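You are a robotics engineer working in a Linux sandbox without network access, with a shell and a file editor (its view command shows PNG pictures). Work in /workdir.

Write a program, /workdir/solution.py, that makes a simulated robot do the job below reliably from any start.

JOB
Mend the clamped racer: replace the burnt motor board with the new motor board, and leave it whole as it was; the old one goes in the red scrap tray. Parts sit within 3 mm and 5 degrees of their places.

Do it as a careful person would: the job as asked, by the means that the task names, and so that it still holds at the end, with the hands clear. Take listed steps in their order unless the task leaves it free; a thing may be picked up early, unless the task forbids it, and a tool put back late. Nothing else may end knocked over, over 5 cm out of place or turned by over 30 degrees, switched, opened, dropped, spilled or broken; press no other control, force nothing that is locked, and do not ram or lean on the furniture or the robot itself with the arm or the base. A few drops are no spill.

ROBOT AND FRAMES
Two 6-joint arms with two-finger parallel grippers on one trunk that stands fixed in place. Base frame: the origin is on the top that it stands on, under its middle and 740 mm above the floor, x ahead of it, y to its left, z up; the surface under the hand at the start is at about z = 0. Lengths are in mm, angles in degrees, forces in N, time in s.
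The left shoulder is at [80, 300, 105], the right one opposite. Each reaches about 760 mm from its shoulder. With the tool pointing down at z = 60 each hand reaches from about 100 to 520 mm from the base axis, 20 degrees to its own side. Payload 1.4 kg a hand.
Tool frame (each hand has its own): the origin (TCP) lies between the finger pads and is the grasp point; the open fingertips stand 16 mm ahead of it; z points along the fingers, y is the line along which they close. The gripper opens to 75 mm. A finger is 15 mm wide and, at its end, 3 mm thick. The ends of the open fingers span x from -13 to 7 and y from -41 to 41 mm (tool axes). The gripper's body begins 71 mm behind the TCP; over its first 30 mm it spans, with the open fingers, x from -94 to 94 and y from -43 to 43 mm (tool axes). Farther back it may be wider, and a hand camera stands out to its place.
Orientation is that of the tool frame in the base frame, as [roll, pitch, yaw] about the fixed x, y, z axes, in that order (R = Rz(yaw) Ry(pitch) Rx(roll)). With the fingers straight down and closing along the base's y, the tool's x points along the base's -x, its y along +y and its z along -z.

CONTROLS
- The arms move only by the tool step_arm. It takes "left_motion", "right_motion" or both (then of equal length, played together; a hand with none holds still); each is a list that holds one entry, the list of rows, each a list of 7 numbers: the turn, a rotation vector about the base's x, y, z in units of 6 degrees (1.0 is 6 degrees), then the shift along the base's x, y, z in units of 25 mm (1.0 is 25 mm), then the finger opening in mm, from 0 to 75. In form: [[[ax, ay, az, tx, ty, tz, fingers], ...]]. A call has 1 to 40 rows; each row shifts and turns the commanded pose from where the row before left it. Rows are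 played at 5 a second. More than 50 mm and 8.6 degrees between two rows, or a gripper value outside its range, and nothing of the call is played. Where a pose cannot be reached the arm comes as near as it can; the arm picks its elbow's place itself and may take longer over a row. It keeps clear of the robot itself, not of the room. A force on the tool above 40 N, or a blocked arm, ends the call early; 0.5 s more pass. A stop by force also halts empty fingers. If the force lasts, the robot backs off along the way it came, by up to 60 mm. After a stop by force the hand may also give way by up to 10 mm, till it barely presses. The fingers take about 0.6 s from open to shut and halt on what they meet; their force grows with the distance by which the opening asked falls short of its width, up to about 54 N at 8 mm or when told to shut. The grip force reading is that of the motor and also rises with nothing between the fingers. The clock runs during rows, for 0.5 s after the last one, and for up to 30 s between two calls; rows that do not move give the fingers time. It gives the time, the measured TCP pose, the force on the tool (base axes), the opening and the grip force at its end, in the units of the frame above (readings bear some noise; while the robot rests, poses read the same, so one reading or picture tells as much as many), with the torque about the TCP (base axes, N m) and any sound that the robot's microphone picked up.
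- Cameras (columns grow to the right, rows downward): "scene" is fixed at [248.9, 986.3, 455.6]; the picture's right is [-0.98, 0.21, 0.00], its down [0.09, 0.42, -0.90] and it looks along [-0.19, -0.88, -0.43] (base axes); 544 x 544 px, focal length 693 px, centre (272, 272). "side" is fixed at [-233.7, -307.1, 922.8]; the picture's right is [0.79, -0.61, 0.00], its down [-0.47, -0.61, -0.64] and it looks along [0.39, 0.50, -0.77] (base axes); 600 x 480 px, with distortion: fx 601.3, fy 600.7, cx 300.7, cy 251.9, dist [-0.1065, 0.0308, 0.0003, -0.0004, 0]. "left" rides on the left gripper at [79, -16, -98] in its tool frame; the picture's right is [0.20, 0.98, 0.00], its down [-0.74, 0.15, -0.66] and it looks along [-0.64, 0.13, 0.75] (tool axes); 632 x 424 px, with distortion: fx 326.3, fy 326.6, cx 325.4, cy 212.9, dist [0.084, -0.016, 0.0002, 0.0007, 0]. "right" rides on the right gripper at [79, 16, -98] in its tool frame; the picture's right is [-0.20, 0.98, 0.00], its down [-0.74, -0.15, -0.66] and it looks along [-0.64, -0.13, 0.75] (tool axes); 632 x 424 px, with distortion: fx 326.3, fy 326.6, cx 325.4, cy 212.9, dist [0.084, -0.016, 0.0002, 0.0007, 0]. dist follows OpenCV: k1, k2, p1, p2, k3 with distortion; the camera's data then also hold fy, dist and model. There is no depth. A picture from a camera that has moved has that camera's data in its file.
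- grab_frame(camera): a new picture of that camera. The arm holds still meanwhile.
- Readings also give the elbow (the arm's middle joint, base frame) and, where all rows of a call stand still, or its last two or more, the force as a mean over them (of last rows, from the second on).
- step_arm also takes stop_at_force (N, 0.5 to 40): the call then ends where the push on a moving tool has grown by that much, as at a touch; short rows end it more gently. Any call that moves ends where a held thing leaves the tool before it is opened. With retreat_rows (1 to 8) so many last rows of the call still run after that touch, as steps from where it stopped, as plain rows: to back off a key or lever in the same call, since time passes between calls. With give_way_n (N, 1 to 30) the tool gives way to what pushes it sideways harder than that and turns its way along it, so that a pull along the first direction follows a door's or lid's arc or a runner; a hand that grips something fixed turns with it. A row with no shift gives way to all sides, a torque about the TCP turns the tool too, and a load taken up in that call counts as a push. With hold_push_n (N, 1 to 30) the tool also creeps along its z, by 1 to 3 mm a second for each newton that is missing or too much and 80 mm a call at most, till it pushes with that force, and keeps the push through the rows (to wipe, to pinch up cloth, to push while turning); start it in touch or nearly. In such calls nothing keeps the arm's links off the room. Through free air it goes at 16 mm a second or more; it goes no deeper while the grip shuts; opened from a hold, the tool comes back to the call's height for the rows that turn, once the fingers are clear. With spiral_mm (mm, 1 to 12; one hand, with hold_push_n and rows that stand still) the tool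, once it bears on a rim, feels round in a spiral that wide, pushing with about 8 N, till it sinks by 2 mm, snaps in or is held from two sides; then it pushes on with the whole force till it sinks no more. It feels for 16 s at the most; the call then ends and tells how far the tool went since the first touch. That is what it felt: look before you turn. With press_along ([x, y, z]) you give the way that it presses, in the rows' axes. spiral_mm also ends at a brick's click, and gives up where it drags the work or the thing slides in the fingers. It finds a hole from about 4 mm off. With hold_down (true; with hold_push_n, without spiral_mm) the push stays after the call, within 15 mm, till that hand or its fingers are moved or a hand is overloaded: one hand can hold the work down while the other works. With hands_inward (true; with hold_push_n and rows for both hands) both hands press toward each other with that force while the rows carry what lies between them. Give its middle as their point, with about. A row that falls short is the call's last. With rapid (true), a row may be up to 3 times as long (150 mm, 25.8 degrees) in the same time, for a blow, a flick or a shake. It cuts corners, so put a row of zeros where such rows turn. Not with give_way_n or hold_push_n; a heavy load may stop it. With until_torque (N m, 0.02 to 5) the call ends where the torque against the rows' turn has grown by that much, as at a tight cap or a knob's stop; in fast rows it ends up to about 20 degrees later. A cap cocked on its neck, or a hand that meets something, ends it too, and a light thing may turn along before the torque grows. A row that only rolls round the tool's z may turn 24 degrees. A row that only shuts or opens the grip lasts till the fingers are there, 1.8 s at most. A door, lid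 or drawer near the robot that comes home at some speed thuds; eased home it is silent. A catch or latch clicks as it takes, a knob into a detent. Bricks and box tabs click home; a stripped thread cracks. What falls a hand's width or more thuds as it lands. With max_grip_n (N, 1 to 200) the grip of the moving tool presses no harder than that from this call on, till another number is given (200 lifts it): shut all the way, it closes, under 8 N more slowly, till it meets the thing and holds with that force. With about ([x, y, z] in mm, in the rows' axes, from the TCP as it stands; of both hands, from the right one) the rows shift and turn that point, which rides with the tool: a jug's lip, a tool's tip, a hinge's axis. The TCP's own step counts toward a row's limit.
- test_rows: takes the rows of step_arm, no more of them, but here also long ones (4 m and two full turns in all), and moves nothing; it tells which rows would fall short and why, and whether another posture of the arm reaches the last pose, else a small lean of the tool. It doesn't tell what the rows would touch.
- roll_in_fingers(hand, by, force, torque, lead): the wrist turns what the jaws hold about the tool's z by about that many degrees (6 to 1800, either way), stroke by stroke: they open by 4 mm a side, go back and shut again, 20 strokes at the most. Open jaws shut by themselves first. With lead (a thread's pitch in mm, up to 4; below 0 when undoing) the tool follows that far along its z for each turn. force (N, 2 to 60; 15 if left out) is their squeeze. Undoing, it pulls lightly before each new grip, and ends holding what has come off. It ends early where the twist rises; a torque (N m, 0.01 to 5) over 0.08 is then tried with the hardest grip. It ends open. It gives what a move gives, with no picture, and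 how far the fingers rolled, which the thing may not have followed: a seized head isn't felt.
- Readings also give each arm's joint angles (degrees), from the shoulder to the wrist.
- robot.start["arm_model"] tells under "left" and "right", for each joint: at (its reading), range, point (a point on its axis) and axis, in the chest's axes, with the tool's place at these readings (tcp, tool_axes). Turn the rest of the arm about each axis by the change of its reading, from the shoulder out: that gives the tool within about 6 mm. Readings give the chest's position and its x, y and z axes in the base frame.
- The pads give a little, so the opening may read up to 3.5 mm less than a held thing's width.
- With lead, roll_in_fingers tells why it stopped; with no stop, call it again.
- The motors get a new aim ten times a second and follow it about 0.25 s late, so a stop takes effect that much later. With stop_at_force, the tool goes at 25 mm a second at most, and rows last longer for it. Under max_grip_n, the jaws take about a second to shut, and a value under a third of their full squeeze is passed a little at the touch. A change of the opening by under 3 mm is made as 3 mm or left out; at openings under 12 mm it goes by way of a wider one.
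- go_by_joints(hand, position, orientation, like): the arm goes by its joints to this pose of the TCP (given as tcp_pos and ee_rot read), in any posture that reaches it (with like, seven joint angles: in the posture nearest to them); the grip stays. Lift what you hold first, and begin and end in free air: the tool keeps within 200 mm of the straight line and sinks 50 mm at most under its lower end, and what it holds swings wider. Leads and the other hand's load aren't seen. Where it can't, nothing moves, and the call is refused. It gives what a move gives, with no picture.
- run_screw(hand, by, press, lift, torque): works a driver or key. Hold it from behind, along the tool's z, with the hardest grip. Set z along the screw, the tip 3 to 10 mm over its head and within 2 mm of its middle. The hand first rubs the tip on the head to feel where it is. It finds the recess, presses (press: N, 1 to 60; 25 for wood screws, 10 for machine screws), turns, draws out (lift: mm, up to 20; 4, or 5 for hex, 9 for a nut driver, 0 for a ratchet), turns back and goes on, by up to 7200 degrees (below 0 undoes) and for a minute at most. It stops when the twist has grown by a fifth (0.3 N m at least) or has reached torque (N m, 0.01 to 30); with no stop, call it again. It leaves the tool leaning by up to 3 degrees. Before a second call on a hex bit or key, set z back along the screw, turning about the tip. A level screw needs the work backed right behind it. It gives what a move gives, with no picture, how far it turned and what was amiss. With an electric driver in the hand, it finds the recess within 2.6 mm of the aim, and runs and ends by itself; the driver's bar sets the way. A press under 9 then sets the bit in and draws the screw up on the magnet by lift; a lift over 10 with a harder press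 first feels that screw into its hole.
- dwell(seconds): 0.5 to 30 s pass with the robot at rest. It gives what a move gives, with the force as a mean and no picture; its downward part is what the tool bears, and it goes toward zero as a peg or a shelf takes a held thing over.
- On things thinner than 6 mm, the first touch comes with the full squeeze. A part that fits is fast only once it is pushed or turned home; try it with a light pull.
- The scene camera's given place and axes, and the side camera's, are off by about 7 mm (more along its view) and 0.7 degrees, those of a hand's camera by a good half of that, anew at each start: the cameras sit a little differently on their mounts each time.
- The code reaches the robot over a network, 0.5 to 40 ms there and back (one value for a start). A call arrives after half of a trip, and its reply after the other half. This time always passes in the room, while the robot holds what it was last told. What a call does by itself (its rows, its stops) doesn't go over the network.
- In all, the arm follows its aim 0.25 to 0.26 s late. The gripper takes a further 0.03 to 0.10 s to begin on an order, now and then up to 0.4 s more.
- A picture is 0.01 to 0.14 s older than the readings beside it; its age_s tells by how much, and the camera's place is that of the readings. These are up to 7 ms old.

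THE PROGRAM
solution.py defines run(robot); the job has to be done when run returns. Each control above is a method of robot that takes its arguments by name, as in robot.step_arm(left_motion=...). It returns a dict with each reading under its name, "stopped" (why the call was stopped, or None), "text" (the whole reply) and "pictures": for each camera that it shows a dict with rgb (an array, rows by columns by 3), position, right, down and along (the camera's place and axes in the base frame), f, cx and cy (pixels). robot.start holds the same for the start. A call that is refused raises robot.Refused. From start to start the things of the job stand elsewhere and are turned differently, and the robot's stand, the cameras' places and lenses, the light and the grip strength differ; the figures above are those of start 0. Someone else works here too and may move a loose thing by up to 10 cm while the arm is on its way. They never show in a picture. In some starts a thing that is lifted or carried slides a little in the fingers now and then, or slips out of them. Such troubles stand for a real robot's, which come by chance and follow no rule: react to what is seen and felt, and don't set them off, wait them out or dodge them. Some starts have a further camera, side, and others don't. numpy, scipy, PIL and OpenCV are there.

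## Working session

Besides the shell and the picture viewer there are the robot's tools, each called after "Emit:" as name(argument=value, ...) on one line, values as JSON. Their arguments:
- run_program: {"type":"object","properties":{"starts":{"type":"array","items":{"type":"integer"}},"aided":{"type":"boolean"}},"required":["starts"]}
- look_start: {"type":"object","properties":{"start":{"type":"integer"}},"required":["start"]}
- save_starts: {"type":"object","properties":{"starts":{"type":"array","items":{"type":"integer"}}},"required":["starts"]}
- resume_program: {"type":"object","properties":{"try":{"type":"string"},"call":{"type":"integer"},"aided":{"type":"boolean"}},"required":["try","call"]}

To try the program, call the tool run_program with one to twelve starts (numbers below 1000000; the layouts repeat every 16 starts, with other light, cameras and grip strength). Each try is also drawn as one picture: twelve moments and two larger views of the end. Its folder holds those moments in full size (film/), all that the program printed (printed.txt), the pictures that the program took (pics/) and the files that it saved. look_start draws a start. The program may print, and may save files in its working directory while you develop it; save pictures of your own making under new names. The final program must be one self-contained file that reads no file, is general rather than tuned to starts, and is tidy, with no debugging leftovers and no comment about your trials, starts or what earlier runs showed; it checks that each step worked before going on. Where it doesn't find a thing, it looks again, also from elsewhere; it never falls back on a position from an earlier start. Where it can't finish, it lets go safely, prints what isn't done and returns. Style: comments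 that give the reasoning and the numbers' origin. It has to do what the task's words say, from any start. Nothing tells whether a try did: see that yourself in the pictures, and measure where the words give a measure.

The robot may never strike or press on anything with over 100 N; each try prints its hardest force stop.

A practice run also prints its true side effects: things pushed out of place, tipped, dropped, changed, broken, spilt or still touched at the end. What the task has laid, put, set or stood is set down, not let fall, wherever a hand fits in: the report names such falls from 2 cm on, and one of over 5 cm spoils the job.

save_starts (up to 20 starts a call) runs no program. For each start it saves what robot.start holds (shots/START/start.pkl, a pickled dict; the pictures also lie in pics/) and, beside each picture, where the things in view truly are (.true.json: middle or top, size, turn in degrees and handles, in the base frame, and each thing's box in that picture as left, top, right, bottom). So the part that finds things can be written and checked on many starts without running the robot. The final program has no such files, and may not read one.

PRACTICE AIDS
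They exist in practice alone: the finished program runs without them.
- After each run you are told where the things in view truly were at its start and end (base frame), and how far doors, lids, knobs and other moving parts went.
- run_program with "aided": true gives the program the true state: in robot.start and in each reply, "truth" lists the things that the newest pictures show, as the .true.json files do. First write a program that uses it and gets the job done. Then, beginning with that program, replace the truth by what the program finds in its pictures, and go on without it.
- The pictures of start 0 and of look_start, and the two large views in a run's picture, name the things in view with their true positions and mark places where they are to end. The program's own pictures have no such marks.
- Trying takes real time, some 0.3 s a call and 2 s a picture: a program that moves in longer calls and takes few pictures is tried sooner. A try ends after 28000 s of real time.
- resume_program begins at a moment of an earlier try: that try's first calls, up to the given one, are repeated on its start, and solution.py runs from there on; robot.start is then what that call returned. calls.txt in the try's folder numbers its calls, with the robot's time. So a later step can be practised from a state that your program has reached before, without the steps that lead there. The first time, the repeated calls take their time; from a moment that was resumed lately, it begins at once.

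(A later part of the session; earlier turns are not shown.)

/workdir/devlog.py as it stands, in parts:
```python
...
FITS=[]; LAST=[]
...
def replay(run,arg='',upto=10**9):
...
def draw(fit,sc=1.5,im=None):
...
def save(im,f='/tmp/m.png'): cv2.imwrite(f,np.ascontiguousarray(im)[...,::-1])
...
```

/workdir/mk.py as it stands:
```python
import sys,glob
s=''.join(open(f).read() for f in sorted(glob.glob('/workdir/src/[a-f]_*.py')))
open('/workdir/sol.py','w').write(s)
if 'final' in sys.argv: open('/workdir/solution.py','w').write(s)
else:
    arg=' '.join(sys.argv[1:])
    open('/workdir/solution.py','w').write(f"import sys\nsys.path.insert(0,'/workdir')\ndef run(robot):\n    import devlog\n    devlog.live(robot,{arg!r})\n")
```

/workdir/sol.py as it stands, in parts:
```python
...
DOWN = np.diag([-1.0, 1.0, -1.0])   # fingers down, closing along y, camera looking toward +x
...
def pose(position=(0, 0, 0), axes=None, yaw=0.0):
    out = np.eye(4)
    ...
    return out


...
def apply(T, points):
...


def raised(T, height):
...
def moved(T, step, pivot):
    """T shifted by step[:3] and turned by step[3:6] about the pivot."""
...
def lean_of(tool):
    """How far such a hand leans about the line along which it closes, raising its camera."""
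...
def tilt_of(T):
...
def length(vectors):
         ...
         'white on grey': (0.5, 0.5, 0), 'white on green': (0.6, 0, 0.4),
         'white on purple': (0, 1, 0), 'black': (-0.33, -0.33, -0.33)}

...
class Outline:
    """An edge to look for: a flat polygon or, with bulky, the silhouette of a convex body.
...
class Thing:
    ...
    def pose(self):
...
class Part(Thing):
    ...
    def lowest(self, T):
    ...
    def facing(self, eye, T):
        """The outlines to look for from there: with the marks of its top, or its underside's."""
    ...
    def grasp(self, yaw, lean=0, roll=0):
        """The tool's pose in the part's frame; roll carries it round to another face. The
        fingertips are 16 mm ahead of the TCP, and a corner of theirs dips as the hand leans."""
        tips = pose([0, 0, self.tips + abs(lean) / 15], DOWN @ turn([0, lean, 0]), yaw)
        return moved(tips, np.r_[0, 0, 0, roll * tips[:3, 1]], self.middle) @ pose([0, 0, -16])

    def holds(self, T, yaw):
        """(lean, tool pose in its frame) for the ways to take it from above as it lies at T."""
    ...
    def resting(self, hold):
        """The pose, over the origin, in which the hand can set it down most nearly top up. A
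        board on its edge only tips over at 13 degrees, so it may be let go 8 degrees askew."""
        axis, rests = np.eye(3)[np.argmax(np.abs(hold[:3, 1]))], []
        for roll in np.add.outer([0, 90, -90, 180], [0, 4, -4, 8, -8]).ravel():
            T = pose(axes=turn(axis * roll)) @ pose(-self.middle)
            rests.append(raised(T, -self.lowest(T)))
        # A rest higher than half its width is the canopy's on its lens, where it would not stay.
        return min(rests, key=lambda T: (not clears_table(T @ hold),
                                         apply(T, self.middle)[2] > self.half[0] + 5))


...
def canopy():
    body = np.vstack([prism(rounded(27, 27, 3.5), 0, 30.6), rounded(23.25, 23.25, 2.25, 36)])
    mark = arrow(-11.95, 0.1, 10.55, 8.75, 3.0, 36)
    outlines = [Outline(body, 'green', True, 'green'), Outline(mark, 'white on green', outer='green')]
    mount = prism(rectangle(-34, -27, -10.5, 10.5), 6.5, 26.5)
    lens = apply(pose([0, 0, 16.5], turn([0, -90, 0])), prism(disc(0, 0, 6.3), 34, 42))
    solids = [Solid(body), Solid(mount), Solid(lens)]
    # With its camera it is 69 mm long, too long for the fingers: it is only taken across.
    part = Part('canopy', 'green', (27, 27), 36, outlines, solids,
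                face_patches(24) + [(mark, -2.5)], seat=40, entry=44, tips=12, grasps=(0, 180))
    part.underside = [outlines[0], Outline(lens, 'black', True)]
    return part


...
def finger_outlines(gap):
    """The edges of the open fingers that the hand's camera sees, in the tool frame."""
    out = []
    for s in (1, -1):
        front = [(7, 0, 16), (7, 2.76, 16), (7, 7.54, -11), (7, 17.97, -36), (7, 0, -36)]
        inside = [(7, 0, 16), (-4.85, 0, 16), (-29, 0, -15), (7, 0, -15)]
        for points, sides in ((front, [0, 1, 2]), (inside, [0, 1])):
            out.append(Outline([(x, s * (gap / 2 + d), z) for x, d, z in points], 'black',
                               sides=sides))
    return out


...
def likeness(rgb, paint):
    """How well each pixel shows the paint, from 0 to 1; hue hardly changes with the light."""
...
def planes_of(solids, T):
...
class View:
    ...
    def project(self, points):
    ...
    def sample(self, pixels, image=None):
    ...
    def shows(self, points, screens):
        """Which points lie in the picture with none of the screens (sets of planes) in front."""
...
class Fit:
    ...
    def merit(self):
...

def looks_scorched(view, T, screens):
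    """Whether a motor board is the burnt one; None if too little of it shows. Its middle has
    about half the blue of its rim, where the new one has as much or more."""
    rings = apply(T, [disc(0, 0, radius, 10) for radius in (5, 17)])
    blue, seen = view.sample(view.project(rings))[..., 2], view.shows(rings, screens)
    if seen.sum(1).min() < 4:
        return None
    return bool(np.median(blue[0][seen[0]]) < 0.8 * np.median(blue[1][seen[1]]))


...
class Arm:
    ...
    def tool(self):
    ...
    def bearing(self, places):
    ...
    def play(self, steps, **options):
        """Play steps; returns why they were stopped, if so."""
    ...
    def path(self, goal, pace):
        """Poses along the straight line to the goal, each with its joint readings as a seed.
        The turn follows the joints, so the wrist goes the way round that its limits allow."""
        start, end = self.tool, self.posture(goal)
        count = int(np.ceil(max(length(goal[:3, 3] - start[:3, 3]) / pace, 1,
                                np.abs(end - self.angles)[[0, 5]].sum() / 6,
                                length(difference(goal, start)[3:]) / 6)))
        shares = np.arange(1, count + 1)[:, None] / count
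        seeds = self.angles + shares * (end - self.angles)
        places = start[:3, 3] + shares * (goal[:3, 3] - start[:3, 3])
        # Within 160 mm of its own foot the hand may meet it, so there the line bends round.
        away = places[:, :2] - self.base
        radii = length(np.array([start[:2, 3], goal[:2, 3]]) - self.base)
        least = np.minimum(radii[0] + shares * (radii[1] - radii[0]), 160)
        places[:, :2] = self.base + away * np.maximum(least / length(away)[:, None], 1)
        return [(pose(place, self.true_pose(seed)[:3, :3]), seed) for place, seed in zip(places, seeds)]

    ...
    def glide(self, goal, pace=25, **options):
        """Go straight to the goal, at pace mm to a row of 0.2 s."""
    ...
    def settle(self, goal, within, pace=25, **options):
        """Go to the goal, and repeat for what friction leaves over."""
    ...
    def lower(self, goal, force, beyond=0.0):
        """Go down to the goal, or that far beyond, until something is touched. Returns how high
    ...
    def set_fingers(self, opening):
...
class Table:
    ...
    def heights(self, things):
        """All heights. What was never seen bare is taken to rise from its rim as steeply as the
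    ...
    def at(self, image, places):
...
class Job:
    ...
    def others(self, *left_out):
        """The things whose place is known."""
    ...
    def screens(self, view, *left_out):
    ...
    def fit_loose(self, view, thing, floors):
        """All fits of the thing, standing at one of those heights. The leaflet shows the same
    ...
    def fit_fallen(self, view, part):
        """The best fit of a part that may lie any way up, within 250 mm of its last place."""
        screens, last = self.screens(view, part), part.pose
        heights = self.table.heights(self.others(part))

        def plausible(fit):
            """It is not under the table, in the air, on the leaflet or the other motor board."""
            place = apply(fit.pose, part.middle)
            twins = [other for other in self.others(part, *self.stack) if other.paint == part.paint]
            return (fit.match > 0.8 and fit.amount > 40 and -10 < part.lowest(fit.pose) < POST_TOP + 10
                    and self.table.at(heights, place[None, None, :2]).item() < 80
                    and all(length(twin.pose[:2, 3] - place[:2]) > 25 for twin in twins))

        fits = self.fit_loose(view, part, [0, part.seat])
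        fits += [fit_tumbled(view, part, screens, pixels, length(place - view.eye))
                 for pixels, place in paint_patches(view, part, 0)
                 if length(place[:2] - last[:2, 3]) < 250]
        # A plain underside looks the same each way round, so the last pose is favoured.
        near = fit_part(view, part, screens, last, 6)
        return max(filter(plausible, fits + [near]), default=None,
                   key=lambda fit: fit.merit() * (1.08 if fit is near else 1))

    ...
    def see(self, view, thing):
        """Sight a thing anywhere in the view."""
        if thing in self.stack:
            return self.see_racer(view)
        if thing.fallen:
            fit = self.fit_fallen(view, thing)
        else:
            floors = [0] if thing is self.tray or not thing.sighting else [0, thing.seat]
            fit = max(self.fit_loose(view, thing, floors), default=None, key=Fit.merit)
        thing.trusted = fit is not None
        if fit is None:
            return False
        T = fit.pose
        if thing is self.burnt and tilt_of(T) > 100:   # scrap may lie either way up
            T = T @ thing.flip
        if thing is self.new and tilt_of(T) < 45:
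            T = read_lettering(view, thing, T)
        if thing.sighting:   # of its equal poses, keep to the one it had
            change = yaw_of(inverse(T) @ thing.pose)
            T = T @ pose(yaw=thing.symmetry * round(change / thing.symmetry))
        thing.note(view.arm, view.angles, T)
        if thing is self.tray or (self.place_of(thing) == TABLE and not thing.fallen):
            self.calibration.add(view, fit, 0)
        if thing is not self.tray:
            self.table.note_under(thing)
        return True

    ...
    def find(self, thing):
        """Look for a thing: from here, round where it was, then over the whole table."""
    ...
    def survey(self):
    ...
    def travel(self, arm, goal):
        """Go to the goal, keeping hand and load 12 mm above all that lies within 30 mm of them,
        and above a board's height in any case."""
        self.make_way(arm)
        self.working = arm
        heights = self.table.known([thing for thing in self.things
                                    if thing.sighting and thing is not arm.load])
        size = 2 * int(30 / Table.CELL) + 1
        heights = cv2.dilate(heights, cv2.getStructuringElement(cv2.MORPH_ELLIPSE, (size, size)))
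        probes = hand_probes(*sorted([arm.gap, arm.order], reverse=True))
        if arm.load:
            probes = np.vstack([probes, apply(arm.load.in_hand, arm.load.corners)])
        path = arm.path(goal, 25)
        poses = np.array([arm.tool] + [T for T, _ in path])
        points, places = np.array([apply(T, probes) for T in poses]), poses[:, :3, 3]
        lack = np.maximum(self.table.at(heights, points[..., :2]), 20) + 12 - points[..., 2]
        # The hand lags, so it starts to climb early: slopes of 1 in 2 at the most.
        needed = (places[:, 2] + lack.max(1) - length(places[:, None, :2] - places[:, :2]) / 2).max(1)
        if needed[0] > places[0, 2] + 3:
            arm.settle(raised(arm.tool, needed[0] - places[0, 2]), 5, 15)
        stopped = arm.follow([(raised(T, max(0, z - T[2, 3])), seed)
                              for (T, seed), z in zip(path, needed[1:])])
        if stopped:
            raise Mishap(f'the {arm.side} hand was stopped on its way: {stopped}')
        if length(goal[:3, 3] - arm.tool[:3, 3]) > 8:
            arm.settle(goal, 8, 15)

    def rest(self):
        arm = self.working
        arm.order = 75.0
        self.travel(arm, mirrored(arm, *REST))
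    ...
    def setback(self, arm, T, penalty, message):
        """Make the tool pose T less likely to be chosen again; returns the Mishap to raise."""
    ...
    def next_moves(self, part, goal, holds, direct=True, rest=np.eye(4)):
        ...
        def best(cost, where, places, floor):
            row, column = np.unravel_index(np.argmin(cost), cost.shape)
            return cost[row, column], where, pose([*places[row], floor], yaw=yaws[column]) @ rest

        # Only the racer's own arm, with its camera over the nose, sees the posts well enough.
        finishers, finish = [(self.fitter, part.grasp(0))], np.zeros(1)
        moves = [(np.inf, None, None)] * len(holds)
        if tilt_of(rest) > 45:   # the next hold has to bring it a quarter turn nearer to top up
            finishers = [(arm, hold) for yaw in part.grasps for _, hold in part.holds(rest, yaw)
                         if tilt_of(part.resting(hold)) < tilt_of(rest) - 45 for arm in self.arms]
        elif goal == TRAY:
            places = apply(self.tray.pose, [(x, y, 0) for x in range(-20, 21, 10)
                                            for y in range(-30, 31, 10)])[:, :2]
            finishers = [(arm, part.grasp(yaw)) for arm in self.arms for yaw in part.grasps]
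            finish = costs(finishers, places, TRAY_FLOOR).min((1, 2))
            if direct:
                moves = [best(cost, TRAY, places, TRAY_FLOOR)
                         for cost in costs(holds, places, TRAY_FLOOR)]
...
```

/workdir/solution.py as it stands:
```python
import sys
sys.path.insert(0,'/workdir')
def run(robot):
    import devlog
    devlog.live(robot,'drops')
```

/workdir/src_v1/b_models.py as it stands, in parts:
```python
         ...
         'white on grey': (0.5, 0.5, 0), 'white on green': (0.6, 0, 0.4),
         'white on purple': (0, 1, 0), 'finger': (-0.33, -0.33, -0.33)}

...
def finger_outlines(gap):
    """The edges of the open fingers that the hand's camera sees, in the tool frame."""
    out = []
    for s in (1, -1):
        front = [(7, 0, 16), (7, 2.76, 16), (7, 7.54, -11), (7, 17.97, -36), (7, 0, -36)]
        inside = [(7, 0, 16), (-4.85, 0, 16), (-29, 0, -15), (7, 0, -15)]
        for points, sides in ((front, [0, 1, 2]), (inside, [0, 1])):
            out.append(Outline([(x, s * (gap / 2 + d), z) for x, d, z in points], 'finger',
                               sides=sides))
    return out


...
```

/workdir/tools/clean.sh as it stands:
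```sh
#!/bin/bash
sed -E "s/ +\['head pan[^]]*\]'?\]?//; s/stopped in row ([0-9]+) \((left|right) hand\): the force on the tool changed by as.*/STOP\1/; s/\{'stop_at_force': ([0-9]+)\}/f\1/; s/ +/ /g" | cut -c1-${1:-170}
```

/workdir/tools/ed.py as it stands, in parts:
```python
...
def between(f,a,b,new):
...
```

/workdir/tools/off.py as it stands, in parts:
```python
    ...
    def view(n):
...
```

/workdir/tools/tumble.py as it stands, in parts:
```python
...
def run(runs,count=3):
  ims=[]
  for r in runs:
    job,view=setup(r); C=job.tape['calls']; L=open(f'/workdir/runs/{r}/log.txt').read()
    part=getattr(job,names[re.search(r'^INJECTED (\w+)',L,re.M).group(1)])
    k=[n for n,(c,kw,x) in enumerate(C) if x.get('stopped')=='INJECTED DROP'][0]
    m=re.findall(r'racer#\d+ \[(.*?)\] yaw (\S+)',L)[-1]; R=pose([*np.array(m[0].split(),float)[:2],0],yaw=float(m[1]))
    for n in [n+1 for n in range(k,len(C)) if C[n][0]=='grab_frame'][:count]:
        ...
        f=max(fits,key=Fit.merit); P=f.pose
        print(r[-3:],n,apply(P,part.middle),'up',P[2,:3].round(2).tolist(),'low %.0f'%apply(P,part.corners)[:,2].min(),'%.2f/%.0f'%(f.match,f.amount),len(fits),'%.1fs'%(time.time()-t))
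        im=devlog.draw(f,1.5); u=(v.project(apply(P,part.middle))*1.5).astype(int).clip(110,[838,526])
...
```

```bash
cd /workdir; for s in 101 103 104 105 106 107 108 109 110 113 115 116; do echo "##### $s"; sed -n '/^INJECTED/,$p' runs/030_start$s/log.txt | grep -E '^(INJ|===| grasp| dest|Done|Stopped| see)|trying again' | cut -c1-105 | sed -E 's/ \(.*//; s/ +/ /g' | awk '/^===/{exit} {print}' | head -${N:-14}; done
```

```text
##### 101
INJECTED canopy [6, 'S', 25] height 78
the canopy left the fingers; trying again
 see#43 canopy NO
 see#47 canopy NO
 see#51 canopy [192.9 208.4 34.9] yaw 148.1 tilt 178.3
no hand gets at the canopy; trying again
 see#53 canopy [192.6 208.6 34.8] yaw 124.2 tilt 178.7
no hand gets at the canopy; trying again
 see#55 canopy [192.7 208.7 34.8] yaw 134.1 tilt 178.7
no hand gets at the canopy; trying again
 see#57 canopy [192.8 208.5 34.8] yaw 143.0 tilt 178.3
no hand gets at the canopy; trying again
 see#59 canopy [192.6 208.6 34.7] yaw 134.3 tilt 178.6
no hand gets at the canopy; trying again
##### 103
INJECTED canopy [6, 'S', 70] height 75
the canopy left the fingers; trying again
 see#42 canopy NO
 see#46 canopy NO
 see#50 canopy NO
 see#54 canopy [ 69.6 116.3 33.5] yaw 140.1 tilt 176.1
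 grasp left 0 lean 0 world lean 4 wrist 72 rest 180
 see#59 canopy [ 66.3 118.7 37.8] yaw -137.6 tilt 179.6
the canopy lies otherwise than planned for; trying again
no hand gets at the canopy; trying again
 see#62 canopy [ 66.7 118.6 37.1] yaw 98.2 tilt 179.5
no hand gets at the canopy; trying again
 see#64 canopy [ 66.7 118.8 37.2] yaw 141.1 tilt 179.6
no hand gets at the canopy; trying again
##### 104
INJECTED flight controller [5, 'S', 12] height 79
the flight controller left the fingers; trying again
 see#58 flight controller [249. 62.3 64.2] yaw 0.8 tilt 28.8
 grasp left 0 lean -32 world lean -3 wrist 52 rest 0
 see#61 flight controller [249.6 62.5 64.1] yaw 0.6 tilt 28.6
 see#65 flight controller [249.8 61.9 63.8] yaw 0.8 tilt 28.6
 dest on the table [124. 60. 0.] yaw -74.3 tilt 0.0
the left hand does not fit where the flight controller was to go; trying again
 dest on the table [236. 508. 0.] yaw 15.7 tilt 0.0
something lies where the flight controller was to go; trying again
 dest on the table [364. 300. 0.] yaw -29.3 tilt 0.0
the flight controller left the fingers; trying again
 see#102 flight controller [374.8 306.2 0.1] yaw -30.3 tilt 0.6
##### 105
INJECTED flight controller [5, 'S', 35] height 79
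the flight controller left the fingers; trying again
 see#60 flight controller [202.7 196.4 9. ] yaw -154.3 tilt 179.7
 grasp left 90 lean 16 world lean -16 wrist -51 rest 180
 see#63 flight controller [203.1 198.2 9.1] yaw -178.1 tilt 179.5
 see#66 flight controller [202.1 196.8 9.2] yaw -172.1 tilt 179.4
 dest on the table [332. 348. 10.] yaw 0.0 tilt 180.0
 see#78 flight controller [336.8 350.4 7.1] yaw -175.2 tilt 178.5
 grasp left 0 lean -40 world lean 39 wrist 64 rest 98
 see#81 flight controller [332.1 347.9 6.4] yaw -175.6 tilt 178.5
 see#84 flight controller [332.8 347.2 5.6] yaw -158.1 tilt 178.5
##### 106
INJECTED burnt motor board [4, 'S', 20] height 82
the burnt motor board left the fingers; trying again
 see#75 burnt motor board [257.3 235. -0.9] yaw -5.8 tilt 0.5
 grasp left -90 lean -32 world lean -32 wrist -78 rest 0
 see#79 burnt motor board NO
the burnt motor board is not where it was; trying again
 see#81 burnt motor board [255.9 236.3 0.1] yaw -5.8 tilt 0.5
 grasp left 90 lean 16 world lean 16 wrist 102 rest 0
 see#85 burnt motor board NO
the burnt motor board is not where it was; trying again
 see#87 burnt motor board NO
 see#89 burnt motor board [255.5 236. 0.8] yaw -6.2 tilt 3.0
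 grasp left 90 lean 24 world lean 23 wrist 103 rest 0
 see#93 burnt motor board NO
##### 107
INJECTED burnt motor board [4, 'S', 70] height 86
the burnt motor board left the fingers; trying again
 see#76 burnt motor board [206.6 121.7 1.3] yaw 1.7 tilt 6.7
 grasp right 90 lean -24 world lean -17 wrist 21 rest 0
 see#81 burnt motor board [193.3 129.5 9.1] yaw 1.0 tilt 13.4
 see#85 burnt motor board NO
the burnt motor board is not where it was; trying again
 see#87 burnt motor board [192.7 127.4 9.2] yaw 1.0 tilt 10.5
 grasp left 0 lean 0 world lean 2 wrist 54 rest 0
 see#91 burnt motor board [205. 119.9 2.9] yaw 1.3 tilt 8.3
 see#94 burnt motor board [205.5 119.6 2.4] yaw 1.2 tilt 9.1
the fingers met something beside the burnt motor board; trying again
no hand gets at the burnt motor board; trying again
 see#99 burnt motor board [206. 120.9 2.4] yaw 1.5 tilt 8.8
##### 108
INJECTED burnt motor board [4, 'T', 65] height 104
the burnt motor board left the fingers; trying again
 see#73 burnt motor board NO
 see#77 burnt motor board NO
 see#82 burnt motor board NO
 see#87 burnt motor board NO
 see#92 burnt motor board NO
 see#96 burnt motor board NO
 see#101 burnt motor board NO
 see#105 burnt motor board NO
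 see#107 burnt motor board NO
 see#111 burnt motor board NO
 see#113 burnt motor board NO
 see#115 burnt motor board NO
##### 109
##### 110
INJECTED new motor board [3, 'S', 45] height 78
the new motor board left the fingers; trying again
 see#115 new motor board [258.4 15.4 -0.1] yaw -15.5 tilt 0.3
 grasp left 0 lean -8 world lean -8 wrist 40 rest 0
 see#118 new motor board [258.8 12.2 -0.7] yaw -15.8 tilt 1.4
 see#121 new motor board [257.5 12.8 -0.8] yaw -16.0 tilt 1.8
 dest on the racer 
 see#138 new motor board [259.5 157. 44.3] yaw -1.3 tilt 0.6
##### 113
INJECTED flight controller [2, 'S', 8] height 84
the flight controller left the fingers; trying again
 see#143 flight controller [203.7 60.3 63.2] yaw -14.9 tilt 21.0
 grasp left 0 lean 0 world lean -20 wrist 44 rest 0
 see#146 flight controller [205.2 59.4 64.5] yaw -14.7 tilt 20.9
 see#149 flight controller [205. 60. 64.8] yaw -14.4 tilt 20.2
 dest on the racer 
 see#166 flight controller [198.3 58.9 55.1] yaw 0.2 tilt 0.4
##### 115
INJECTED canopy [1, 'S', 8] height 83
the canopy left the fingers; trying again
 see#192 canopy NO
 see#196 canopy NO
 see#200 canopy NO
 see#204 canopy NO
 see#207 canopy NO
 see#209 canopy [211.9 231. 37.2] yaw -31.1 tilt 173.2
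 grasp left 0 lean 0 world lean 7 wrist -26 rest 180
 see#212 canopy [210.8 226.7 35.9] yaw 172.0 tilt 179.7
 see#215 canopy [211.5 225.3 35.8] yaw -88.4 tilt 178.3
 see#218 canopy [210.6 226. 35.8] yaw -99.3 tilt 178.8
the fingers shut to 69.2 mm, which is not the canopy; trying again
 see#226 canopy [217.3 233.5 36. ] yaw 162.7 tilt 179.7
##### 116
INJECTED canopy [1, 'S', 110] height 72
the canopy left the fingers; trying again
 see#139 canopy [207.2 166.2 -1.9] yaw 22.2 tilt 0.7
 grasp left 0 lean -16 world lean -16 wrist 64 rest 0
 see#142 canopy [208.9 164.3 -0.3] yaw 22.5 tilt 0.8
 see#144 canopy [207.8 163.9 -1. ] yaw 23.3 tilt 2.8
 dest on the table [204. 204. 0.] yaw 30.7 tilt 0.0
 see#155 canopy [203.7 205. 0.4] yaw 30.4 tilt 1.1
 grasp left 0 lean 0 world lean 1 wrist 64 rest 0
 see#158 canopy [202.2 208. -1.5] yaw 30.5 tilt 1.1
 see#161 canopy [203. 206.8 -1.3] yaw 30.4 tilt 0.8
 dest on the racer 
 see#185 canopy [215.1 57.7 40.6] yaw 0.5 tilt 0.2
Done: the new motor board is in the racer, the burnt one in the tray.
```

```bash
cd /workdir; sed -i 's/^def fmt(T): .*/def fmt(T): return f"{T[:3,3]} yaw {np.degrees(np.arctan2(T[1,0],T[0,0])):.1f} tilt {sol.tilt_of(T):.1f}"/' devlog.py; cat > tools/seen.py <<'EOF'
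"""python tools/seen.py RUN n n n RUN n n: replays and draws the best fit of those see() calls"""
import sys,io,contextlib,cv2,numpy as np
sys.path.insert(0,'/workdir'); import devlog,sol
from sol import *
ims=[]; want={}
for a in sys.argv[1:]:
    if a.isdigit(): want[run].append(int(a))
    else: run=a; want[run]=[]
devlog.KEEP[0]=True; out=sys.stdout
for run,ns in want.items():
    def hook(job,r,view,thing):
        fits=[f for f in devlog.FITS if f.view is view and f.solids is thing.solids]; devlog.FITS.clear()
        if view.n not in ns: return
        fits.sort(key=lambda f:-f.merit())
        print(run[-3:],view.n,r,[('%.2f/%.0f'%(f.match,f.amount),round(thing.lowest(f.pose)),round(tilt_of(f.pose))) for f in fits[:5]],file=out)
        im=devlog.draw(fits[0],1.5) if fits else cv2.resize(view.rgb.clip(0,255).astype(np.uint8),None,fx=1.5,fy=1.5)
        P=fits[0].pose if fits and fits[0].match>0.4 else thing.pose
        u=(view.project(apply(P,thing.middle))*1.5).astype(int).clip(150,[798,486])
        im=im[u[1]-150:u[1]+150,u[0]-150:u[0]+150].copy(); cv2.putText(im,f'{run[-3:]} {view.n} {"ok" if r else "NO"}',(3,15),0,.5,(255,0,255),2); ims.append(im)
    devlog.HOOK['see']=hook
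    with contextlib.redirect_stdout(io.StringIO()): devlog.replay(run,'',max(ns))
while len(ims)%5: ims.append(ims[0]*0)
devlog.save(np.vstack([np.hstack(ims[k:k+5]) for k in range(0,len(ims),5)]))
EOF
python tools/seen.py 030_start101 43 47 51 030_start103 54 59 030_start106 75 79 85 87 93 030_start107 85 94 030_start108 73 77 82 030_start115 192 209 212 218 226
```

```text
101 43 False [('0.71/47', -81, 92), ('0.67/49', -88, 91), ('0.54/47', -96, 92), ('0.54/47', -81, 92), ('0.54/47', -81, 92)]
101 47 False [('0.08/7', -1, 0), ('0.00/0', 101, 0)]
101 51 True [('0.87/79', -2, 178), ('0.86/79', -2, 178), ('0.92/68', 1, 2), ('0.90/69', 0, 4), ('0.82/73', -2, 178)]
103 54 True [('0.85/88', -4, 176), ('0.84/89', -5, 176), ('0.84/82', -4, 8), ('0.83/82', 2, 10), ('0.83/81', 1, 9)]
103 59 True [('0.99/122', 6, 1), ('0.99/121', 6, 0), ('0.93/128', 2, 180), ('0.93/121', 1, 180), ('0.91/121', 1, 180)]
106 75 True [('0.94/91', -1, 0), ('0.94/91', -1, 0), ('0.94/91', -1, 0), ('0.94/91', -1, 180), ('0.94/91', -1, 180)]
106 79 False [('0.80/96', -2, 3), ('0.75/95', 0, 1), ('0.75/95', 0, 179), ('0.75/95', 0, 179), ('0.75/95', 0, 1)]
106 85 False [('0.74/86', 0, 0), ('0.74/86', 0, 0), ('0.40/31', -28, 50), ('0.39/30', -29, 50), ('0.24/19', -31, 80)]
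106 87 False [('0.78/84', -1, 0), ('0.77/84', 0, 0), ('0.45/35', -26, 48), ('0.45/35', -24, 47), ('0.31/27', -30, 62)]
106 93 False [('0.64/72', -1, 1)]
107 85 False [('0.57/62', 3, 15), ('0.47/50', 5, 3), ('0.41/43', -8, 15), ('0.41/42', -15, 13), ('0.39/42', -16, 17)]
107 94 True [('0.91/114', -2, 9), ('0.91/114', -2, 171), ('0.91/114', -2, 171), ('0.91/114', -2, 171), ('0.91/114', -2, 9)]
108 73 False [('0.79/76', -1, 133), ('0.79/76', -1, 47), ('0.79/76', -1, 47), ('0.79/76', -1, 133), ('0.79/76', -1, 47)]
108 77 False [('0.77/69', -4, 46), ('0.77/69', -4, 134), ('0.77/69', -4, 134), ('0.77/69', -4, 46), ('0.77/69', -4, 46)]
108 82 False [('0.69/57', 0, 46), ('0.68/57', 1, 46), ('0.68/57', 1, 134), ('0.68/57', 1, 46), ('0.68/57', 1, 134)]
115 192 False [('0.76/93', 0, 176), ('0.73/88', -1, 177), ('0.69/83', -1, 174), ('0.97/43', -105, 77), ('0.68/82', -1, 177)]
115 209 True [('0.86/81', -2, 173), ('0.79/78', -2, 173), ('0.79/68', -2, 173), ('0.79/62', -1, 12), ('0.72/69', -2, 173)]
115 212 True [('0.92/111', 5, 0), ('0.86/114', 0, 180), ('0.86/111', 0, 180), ('0.86/111', 0, 180), ('0.83/111', 0, 180)]
115 218 True [('0.92/155', -1, 179), ('0.91/154', -1, 179), ('0.88/159', 0, 179), ('0.87/154', -1, 179), ('0.89/143', 4, 2)]
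115 226 True [('0.95/125', 5, 0), ('0.89/125', 0, 180), ('0.87/128', 0, 180), ('0.87/125', 0, 180), ('0.79/113', 0, 180)]
```

View /tmp/m.png

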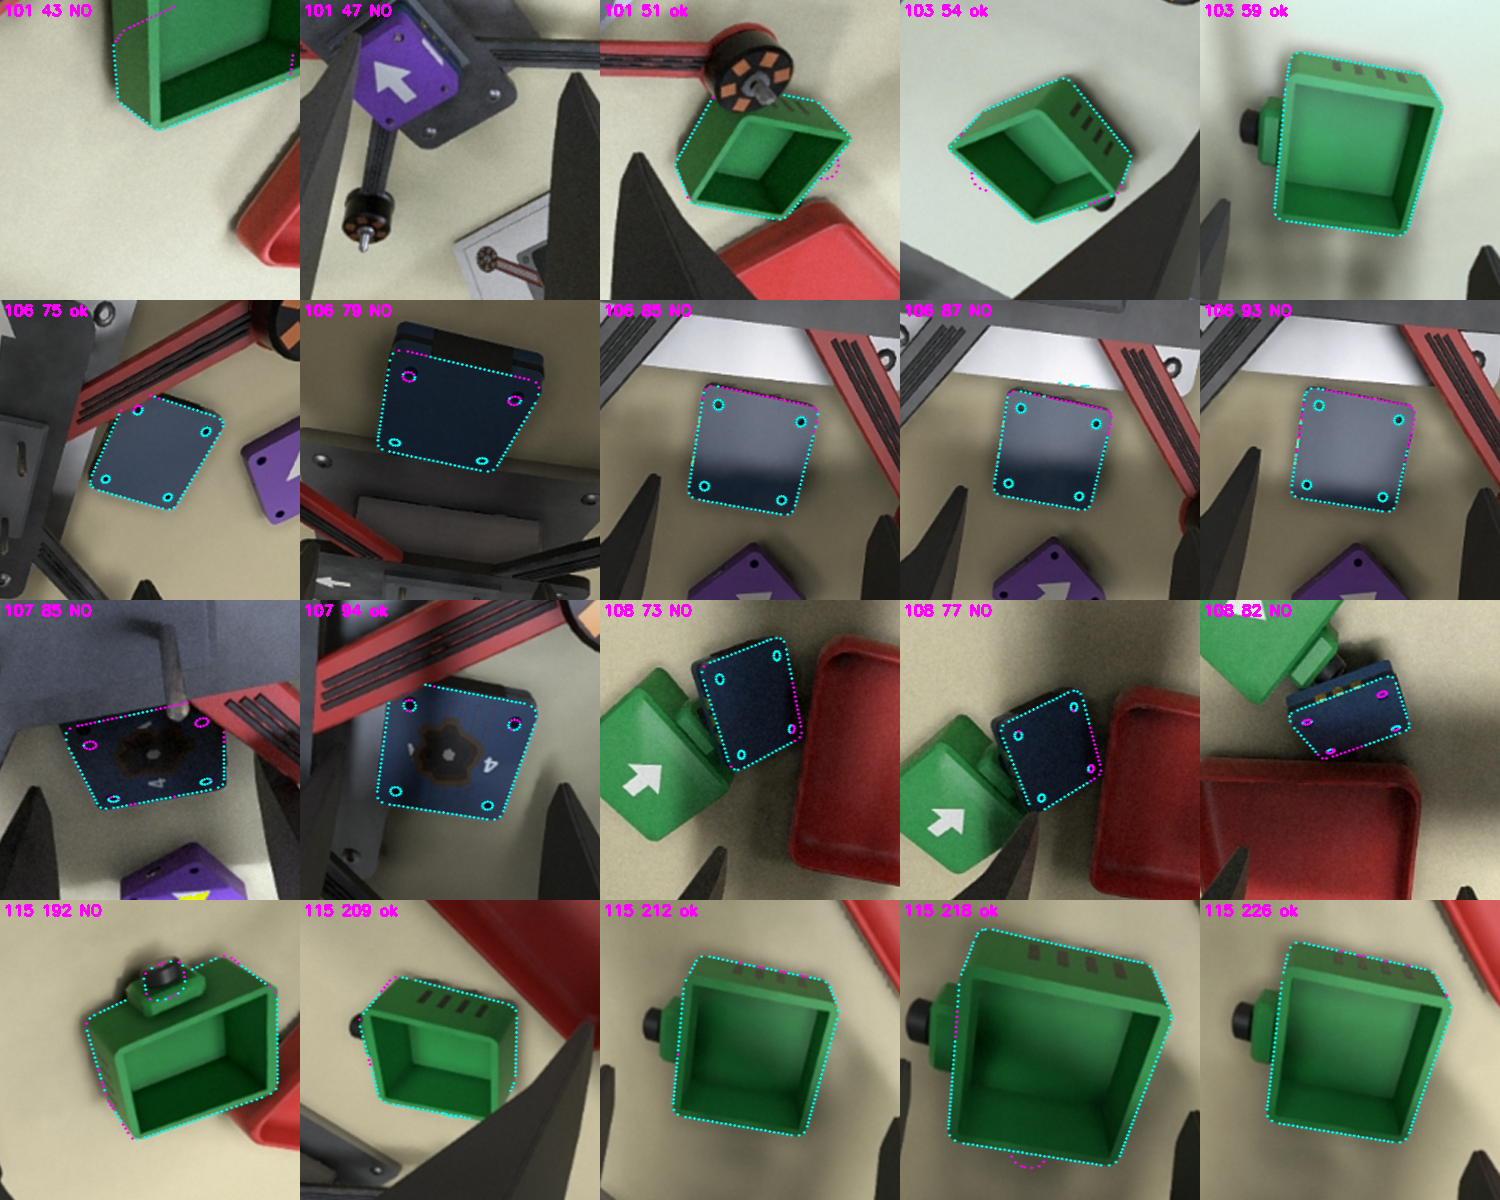

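```bash
cd /workdir; sed -n '/^INJECTED/,$p' runs/030_start104/log.txt | sed -n '12,75p' | tools/clean.sh 150 | cut -c1-150; grep -A8 Traceback runs/030_start105/log.txt | tail -3
```

```text
 #60 t116.6 l n2 d[ 5.4 -0.7 33.5] p[245.8 57.6 150.5] F[ 0.3 0.6 -1.2] gap 59.6/0.0 
 see#61 flight controller [249.6 62.5 64.1] yaw 0.6 tilt 28.6 (0.23/33 0.99/98 0.61/64 0.70/43 1.00/98 0.40/44 0.25/8 0.84/106 0.99/98 0.77/101 0.99/9
 #62 t120.1 l n4 d[ -0.4 1.4 -43.8] f20 p[244.5 59.5 110.9] F[ 1.6 -0.7 -0.8] gap 59.6/0.0 
 #63 t120.9 l n1 d[ 1.1 -0.3 -4.1] f20 p[245.6 59.6 110.2] F[ 0.6 -0.3 -0.1] gap 59.6/0.0 
 #64 t121.6 l n1 d[ 0. -0.4 -3.4] f20 p[246.3 58.8 107.1] F[0.5 0.3 0.9] gap 59.6/0.1 
 see#65 flight controller [249.8 61.9 63.8] yaw 0.8 tilt 28.6 (0.12/20 0.95/106 0.49/49 0.95/106 0.61/41 1.00/111 0.31/28 0.80/115 0.95/106 0.74/110 0
 #66 t124.5 l n6 d[ -0.6 -0.1 -22.7] f8 p[246.8 58.3 86.4] F[0.5 0.2 0.9] gap 59.6/0.1 
 #67 t125.2 l n1 d[-1. 0.3 -1.8] f8 p[245.7 59.4 83.9] F[0.3 0.7 0.7] gap 59.6/0.1 
 lower -> -0.7
 #68 t126.5 l n3 d[0. 0. 0.] p[245.8 59.2 82.4] F[ 1.4 -1.4 2.2] gap 38.9/54.1 
 #69 t128.3 l n6 d[ 0.1 -0.1 26.3] f20 p[243.6 61.4 102.2] F[-0.8 0.8 -1.4] gap 38.9/53.9 
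 #70 t129.2 l n2 d[ 2.3 -2.3 6.5] f20 p[245.6 59.8 108.1] F[ 0.9 -0.5 -1.6] gap 38.9/54.3 
 dest on the table [124. 60. 0.] yaw -74.3 tilt 0.0
- set_down
 #71 test left hand would fall short: row 5, 6, 7, 8 (row 5: the arm would meet the robot's body; short by 4.0 mm and 0.0 degrees;
the left hand does not fit where the flight controller was to go; trying again
 #72 t130.4 l n1 d[ 0. -0. 0.] p[245.5 59.7 108.1] F[ 0.1 -0.8 -1.6] gap 38.9/54.3 
 dest on the table [236. 508. 0.] yaw 15.7 tilt 0.0
- set_down
 #74 t135.6 l n32 d[-13.7 440.2 -58.2] p[237.5 319.4 74.4] F[ 0.2 -0.2 -0.5] gap 38.9/54.3 ["left hand out of reach, approached as far as the arm can:
 #75 t136.3 l n13 d[ -5.7 180.5 -31.5] p[237.5 319.4 74.3] F[ 1.1 0.9 -0.4] gap 38.9/54.3 ["left hand out of reach, approached as far as the arm can: 
 #76 t137.1 l n13 d[ -5.7 180.5 -31.4] p[237.4 319.4 74.3] F[ 0.6 -0.2 0.9] gap 38.9/53.8 ["left hand out of reach, approached as far as the arm can: 
 #77 t137.8 l n13 d[ -5.6 180.5 -31.4] p[237.4 319.4 74.3] F[ 0.5 -0.9 0.2] gap 38.9/54.3 ["left hand out of reach, approached as far as the arm can: 
 #78 t138.6 l n40 d[ -4.4 147.2 -55.7] f5 p[237.4 319.4 74.3] F[ 0.6 -0.4 0.9] gap 38.9/53.7 ["left hand out of reach, approached as far as the arm ca
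 #79 t139.3 l n9 d[ -1.3 33.1 -12.6] f5 p[237.4 319.4 74.3] F[0.9 0.2 0.8] gap 38.9/53.6 ["left hand out of reach, approached as far as the arm can: r
 #80 t140.1 l n40 d[ -4.4 147.2 -55.7] f5 p[237.4 319.4 74.3] F[ 1.6 -0.7 0.8] gap 38.9/54.2 ["left hand out of reach, approached as far as the arm ca
 #81 t140.8 l n9 d[ -1.3 33.1 -12.6] f5 p[237.4 319.4 74.2] F[ 1.7 -0.7 -0.6] gap 38.9/54.2 ["left hand out of reach, approached as far as the arm can
 #82 t141.6 l n40 d[ -4.4 147.2 -55.6] f5 p[237.3 319.4 74.2] F[ 0.5 -1. -0.8] gap 38.9/53.8 ["left hand out of reach, approached as far as the arm ca
 #83 t142.3 l n9 d[ -1.3 33.1 -12.6] f5 p[237.3 319.4 74.2] F[ 0.6 -0.4 0.3] gap 38.9/53.5 ["left hand out of reach, approached as far as the arm can:
 #84 t143.1 l n40 d[ -4.3 147.2 -55.6] f5 p[237.3 319.4 74.2] F[ 1.2 -0.3 -0.4] gap 38.9/53.7 ["left hand out of reach, approached as far as the arm c
 #85 t143.8 l n9 d[ -1.3 33.1 -12.6] f5 p[237.3 319.4 74.2] F[0.6 0.1 0.3] gap 38.9/53.9 ["left hand out of reach, approached as far as the arm can: r
 lower -> 56.1
 held#86 [ 3. 0. 18.] [-0. 32. -0.5] [240.5 323.6 56.5] yaw 8.5 tilt 18.4 (0.76/105 0.75/104 0.75/104 0.75/104 0.08/12 0.76/105 0.76/105)
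 #87 t144.9 l n40 d[ -3.5 147.1 -56.7] f5 p[237.3 319.4 74.1] F[ 0.8 -0.9 0.3] gap 38.9/53.8 ["left hand out of reach, approached as far as the arm ca
 #88 t145.7 l n9 d[ -1.1 33.1 -12.8] f5 p[237.3 319.4 74.1] F[ 0.6 -0.3 0. ] gap 38.9/53.8 ["left hand out of reach, approached as far as the arm can:
 #89 t146.4 l n40 d[ -3.4 147.5 -56.5] f5 p[237.2 319.4 74.1] F[ 0.9 -0.7 -0.3] gap 38.9/53.6 ["left hand out of reach, approached as far as the arm c
 #90 t147.2 l n9 d[ -1.1 33.2 -12.7] f5 p[237.2 319.4 74.1] F[ 0.2 -0.4 0.2] gap 38.9/53.6 ["left hand out of reach, approached as far as the arm can:
 #91 t148.0 l n40 d[ -3.3 147.5 -56.5] f5 p[237.2 319.4 74.1] F[ 0.2 -0.6 0.3] gap 38.9/53.3 ["left hand out of reach, approached as far as the arm ca
 #92 t148.7 l n9 d[ -1.1 33.2 -12.7] f5 p[237.2 319.4 74.1] F[ 0.7 -0.8 -0.4] gap 38.9/54.1 ["left hand out of reach, approached as far as the arm can
 #93 t149.5 l n40 d[ -3.3 147.5 -56.5] f5 p[237.2 319.4 74.1] F[ 0.7 0. -0.2] gap 38.9/53.4 ["left hand out of reach, approached as far as the arm can
 #94 t150.2 l n9 d[ -1.1 33.2 -12.7] f5 p[237.2 319.4 74. ] F[ 0.3 -1. 0.6] gap 38.9/53.8 ["left hand out of reach, approached as far as the arm can: 
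 lower -> 57.1
something lies where the flight controller was to go; trying again
 #95 t151.5 l n4 d[ 0.1 0. 31. ] p[236.9 319.2 101.7] F[ 0. -1. -1.6] gap 38.9/52.9 
 dest on the table [364. 300. 0.] yaw -29.3 tilt 0.0
- set_down
 #97 t154.0 l n7 d[118.7 -22.4 -52.6] p[350.9 297.5 52.1] F[-3.1 0.2 -1.1] gap 38.9/54.5 
 #98 t154.9 l n1 d[ 4.7 -0.7 -10.4] p[360.3 297.8 44.5] F[-1.8 0.3 -0.2] gap 38.9/54.5 
 #99 t157.0 l n11 d[ -4.8 -1. -39.7] f5 p[365.2 296.3 27.9] F[ 1.1 -0.3 0.2] gap 0.0/40.9 stopped in row 8 (left hand): the held thing left the tool; 
the flight controller left the fingers; trying again
 #100 t158.5 l n3 d[0. 0. 0.] p[365.4 296.6 27.9] F[0.1 0.1 0.6] gap 60.2/0.1 
 #101 t160.6 l n8 d[ 0.3 0. 76.8] p[364.2 296.2 98.7] F[ 0.2 -0.8 -1.5] gap 60.2/0.0 
- find flight controller
 see#102 flight controller [374.8 306.2 0.1] yaw -30.3 tilt 0.6 (1.00/129 0.51/44 1.00/89 0.58/46 0.61/49 0.09/8 0.39/34 0.71/93 1.00/89 1.00/129 1.00
=== bring burnt motor board in the tray
 grasp left 0 lean 0 world lean 0 wrist 51 rest 0
- pick burnt motor board
 #103 t166.7 l n22 d[-112.8 -237.2 25. ] p[251.4 59.6 128.9] F[-1.7 2.9 -1.1] gap 60.2/0.0 
 racer#104 [257.9 62.5 -0.7] yaw 0.7 tilt 0.5 (0.89/389)
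 #105 t169.6 l n5 d[ 1.2 -0.5 -50.9] f20 p[253.2 57.4 82.9] F[0.5 0.4 0.8] gap 60.2/0.1 
 #106 t170.3 l n1 d[-0.5 1.8 -5. ] f20 p[253.3 58.8 78.2] F[ 0.7 -0.6 0.8] gap 60.2/0.0 
 racer#107 [258.3 62.8 -0.6] yaw 0.8 tilt 0.9 (0.88/483)
 #108 t171.9 l n4 d[ -0. 0.6 -15.2] f8 p[252.2 59.6 62.4] F[-0.9 0.2 0.2] gap 60.2/0.0 
 lower -> -0.6
    ~~~~~~~~^^
  File "/workdir/sol.py", line 1752, in work
    if not self.persist(20, self.advance, part, goal):
```

```bash
cd /workdir; cat > /tmp/e.py <<'EOF'
from tools.ed import *
sub(B,"""        return moved(tips, np.r_[0, 0, 0, roll * tips[:3, 1]], self.middle) @ pose([0, 0, -16])
""","""        if roll:   # held toward the edge that is, or is to be, on top, the hand can lean farther
            tips = moved(tips, np.r_[0, 0, 0, roll * tips[:3, 1]], self.middle)
            tips[:2, 3] -= 12 * tips[:2, 2]
        return tips @ pose([0, 0, -16])
""")
sub(B,"[0, 4, -4, 8, -8]","[0, 4, -4]")
sub(B,"so it may be let go 8 degrees askew","so it may be let go 4 degrees askew")
sub(B,"""    part.underside = [outlines[0], Outline(lens, 'black', True)]
""","""    part.underside = outlines[:1]
""")
sub(B,"'black': (-0.33","'finger': (-0.33")
sub(B,"for x, d, z in points], 'black',","for x, d, z in points], 'finger',")
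sub(C,"def looks_scorched(",'''def find_lens(view, canopy, T, screens):
    """T, turned by quarters so that the canopy's lens lies where the picture is black. Only that
    tells its nose when the arrow on its top is out of sight."""
    lens = canopy.solids[-1].points
    inside = (lens + lens.mean(0)) / 2

    def blackness(T):
        points = apply(T, inside)[None]
        rgb = view.sample(view.project(points))
        black = (rgb.max(2) < 60) & (likeness(rgb, canopy.paint) < 0.3)
        return np.where(black, 1, -1)[view.shows(points, screens + planes_of(canopy.solids[:-1], T))].sum()

    return max((T @ pose(yaw=yaw) for yaw in range(0, 360, 90)), key=blackness)


def looks_scorched(''')
between(F,"        def plausible(fit):","        fits = self.fit_loose(view, part, [0, part.seat])",'''        twins = [other for other in self.others(part, *self.stack) if other.paint == part.paint]

        def plausible(fit):
            """It rests on something, and that is not the leaflet; it is not the other board."""
            place = apply(fit.pose, part.middle)[:2]
            support = self.table.at(heights, apply(fit.pose, part.corners)[None, :, :2]).max()
            return (fit.match > 0.62 and fit.amount > 40
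                    and -8 < part.lowest(fit.pose) < support + 8 < 90
                    and all(length(twin.pose[:2, 3] - place) > 25 for twin in twins))

''')
sub(F,"""        heights = self.table.heights(self.others(part))

        twins""","""        heights = self.table.heights(self.others(part))
        twins""")
sub(F,"""        if thing.sighting:   # of its equal""","""        if thing is self.canopy and thing.facing(view.eye, T) is thing.underside:
            T = find_lens(view, thing, T, self.screens(view, thing))
        if thing.sighting:   # of its equal""")
sub(F,"""            finishers = [(arm, hold) for yaw in part.grasps for _, hold in part.holds(rest, yaw)
""","""            settled = pose(axes=rest[:3, :3].round())
            finishers = [(arm, hold) for yaw in part.grasps for _, hold in part.holds(settled, yaw)
""")
sub(F,"""            arm.settle(goal, 8, 15)

""","""            arm.settle(goal, 8, 15)
        if length(goal[:3, 3] - arm.tool[:3, 3]) > 25:
            raise self.setback(arm, goal, 50, f'the {arm.side} hand does not get through')

""")
sub(D,"""        # Within 160 mm of its own foot the hand may meet it, so there the line bends round.
""","""        # Within 160 mm of its own foot the hand may meet it, and a leaning hand from farther
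        # off, so there the line bends round.
""")
sub(D,"""        least = np.minimum(radii[0] + shares * (radii[1] - radii[0]), 160)
""","""        lean = max(abs(lean_of(start)), abs(lean_of(goal)))
        least = np.minimum(radii[0] + shares * (radii[1] - radii[0]), 160 + 2.5 * lean)
""")
EOF
python - < /tmp/e.py; cat > exp.py <<'EOF'
import numpy as np, sol
from sol import *
def run(px):
    j=Job(px); j.survey(); part=j.new
    arm=min(j.arms,key=lambda a:length(part.pose[:2,3]-a.base))
    for force,sign in ((2,1),(4,-1),(8,1),(0,-1)):
        j.find(part); before=part.pose[:3,3]
        top=pose([*before[:2],26],DOWN,arm.bearing(before))
        arm.order=0.0; j.travel(arm,raised(top,15)); arm.settle(raised(top,8),2,8)
        h=arm.lower(top,4,8); p0=arm.tool[:3,3]
        goal=pose([30*sign,0,0])@arm.tool
        if force:
            arm.play([np.zeros(6)]*4,hold_push_n=force)
            arm.glide(goal,3,hold_push_n=force)
        else: arm.glide(raised(goal,-3),3,stop_at_force=12)
        p1=arm.tool[:3,3]
        arm.settle(raised(arm.tool,60),8,12); arm.set_fingers(75.0); j.find(part)
        print('EXP force',force,'h',round(h,1),'hand',p1-p0,'part',part.pose[:3,3]-before)
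    j.rest()
EOF
python mk.py exp
```

```text
(no output)
```

Emit:
run_program(starts=[104,109])

```text
start 104: the program ran to its end; ended at 129 s after 76 calls; force stops 0; side effects: none; picture: runs/031_start104/film.png
truly, at the start (base frame, mm): new motor board middle [242.0, -216.0, 5.0], turned 87.0 degrees; drone canopy middle [247.0, 60.0, 58.0], turned -90.0 degrees; red scrap tray top [250.0, 350.0, 4.0], turned -90.0 degrees; scrap tray middle [250.0, 350.0, 13.0], turned -90.0 degrees; leaflet middle [580.0, 153.0, 133.0], turned -98.0 degrees; glue gun middle [615.0, -460.0, 18.0], turned -86.0 degrees; duct tape middle [615.0, 580.0, 24.0], turned -94.0 degrees
truly, at the end (base frame, mm): new motor board middle [240.0, -216.0, 5.0], turned 88.0 degrees; drone canopy middle [247.0, 60.0, 58.0], turned -90.0 degrees; red scrap tray top [250.0, 350.0, 4.0], turned -90.0 degrees; scrap tray middle [250.0, 350.0, 13.0], turned -90.0 degrees; leaflet middle [580.0, 153.0, 133.0], turned -98.0 degrees; glue gun middle [615.0, -460.0, 18.0], turned -86.0 degrees
EXP force 2 h 0.6 hand [19.1 -1.8 -0.4] part [14.6 -2.2 -0.2]
EXP force 4 h 1.0 hand [-17.5   1.2  -0.1] part [-14.6   1.3   0. ]
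EXP force 8 h 0.7 hand [ 3.1 -1.5 -0.4] part [7.2 0.3 0. ]
EXP force 0 h 1.0 hand [-20.7   0.9  -0.2] part [-8.9  1.1 -0.2]

start 109: the program ran to its end; ended at 136 s after 80 calls; force stops 0; side effects: none; picture: runs/031_start109/film.png
truly, at the start (base frame, mm): new motor board middle [348.0, -209.0, 5.0], turned -127.0 degrees; drone canopy middle [247.0, 60.0, 58.0], turned -90.0 degrees; red scrap tray top [250.0, 350.0, 4.0], turned -90.0 degrees; scrap tray middle [250.0, 350.0, 13.0], turned -90.0 degrees; leaflet middle [542.0, 80.0, 133.0], turned -78.0 degrees; glue gun middle [615.0, -460.0, 18.0], turned -86.0 degrees; duct tape middle [615.0, 580.0, 24.0], turned -94.0 degrees
truly, at the end (base frame, mm): new motor board middle [342.0, -209.0, 5.0], turned -127.0 degrees; drone canopy middle [247.0, 60.0, 58.0], turned -90.0 degrees; red scrap tray top [250.0, 350.0, 4.0], turned -90.0 degrees; scrap tray middle [250.0, 350.0, 13.0], turned -90.0 degrees; leaflet middle [542.0, 80.0, 133.0], turned -78.0 degrees; glue gun middle [615.0, -460.0, 18.0], turned -86.0 degrees
EXP force 2 h 2.6 hand [18.1  0.1 -0.1] part [11.5 -2.1  0.4]
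EXP force 4 h 2.2 hand [-15.3   1.   -0.8] part [-13.    0.2  -0.6]
EXP force 8 h 2.0 hand [ 2.7 -0.9 -0.8] part [5.9 0.1 0.8]
EXP force 0 h 1.6 hand [-18.7   0.6  -0.2] part [-8.5  1.  -1. ]
```

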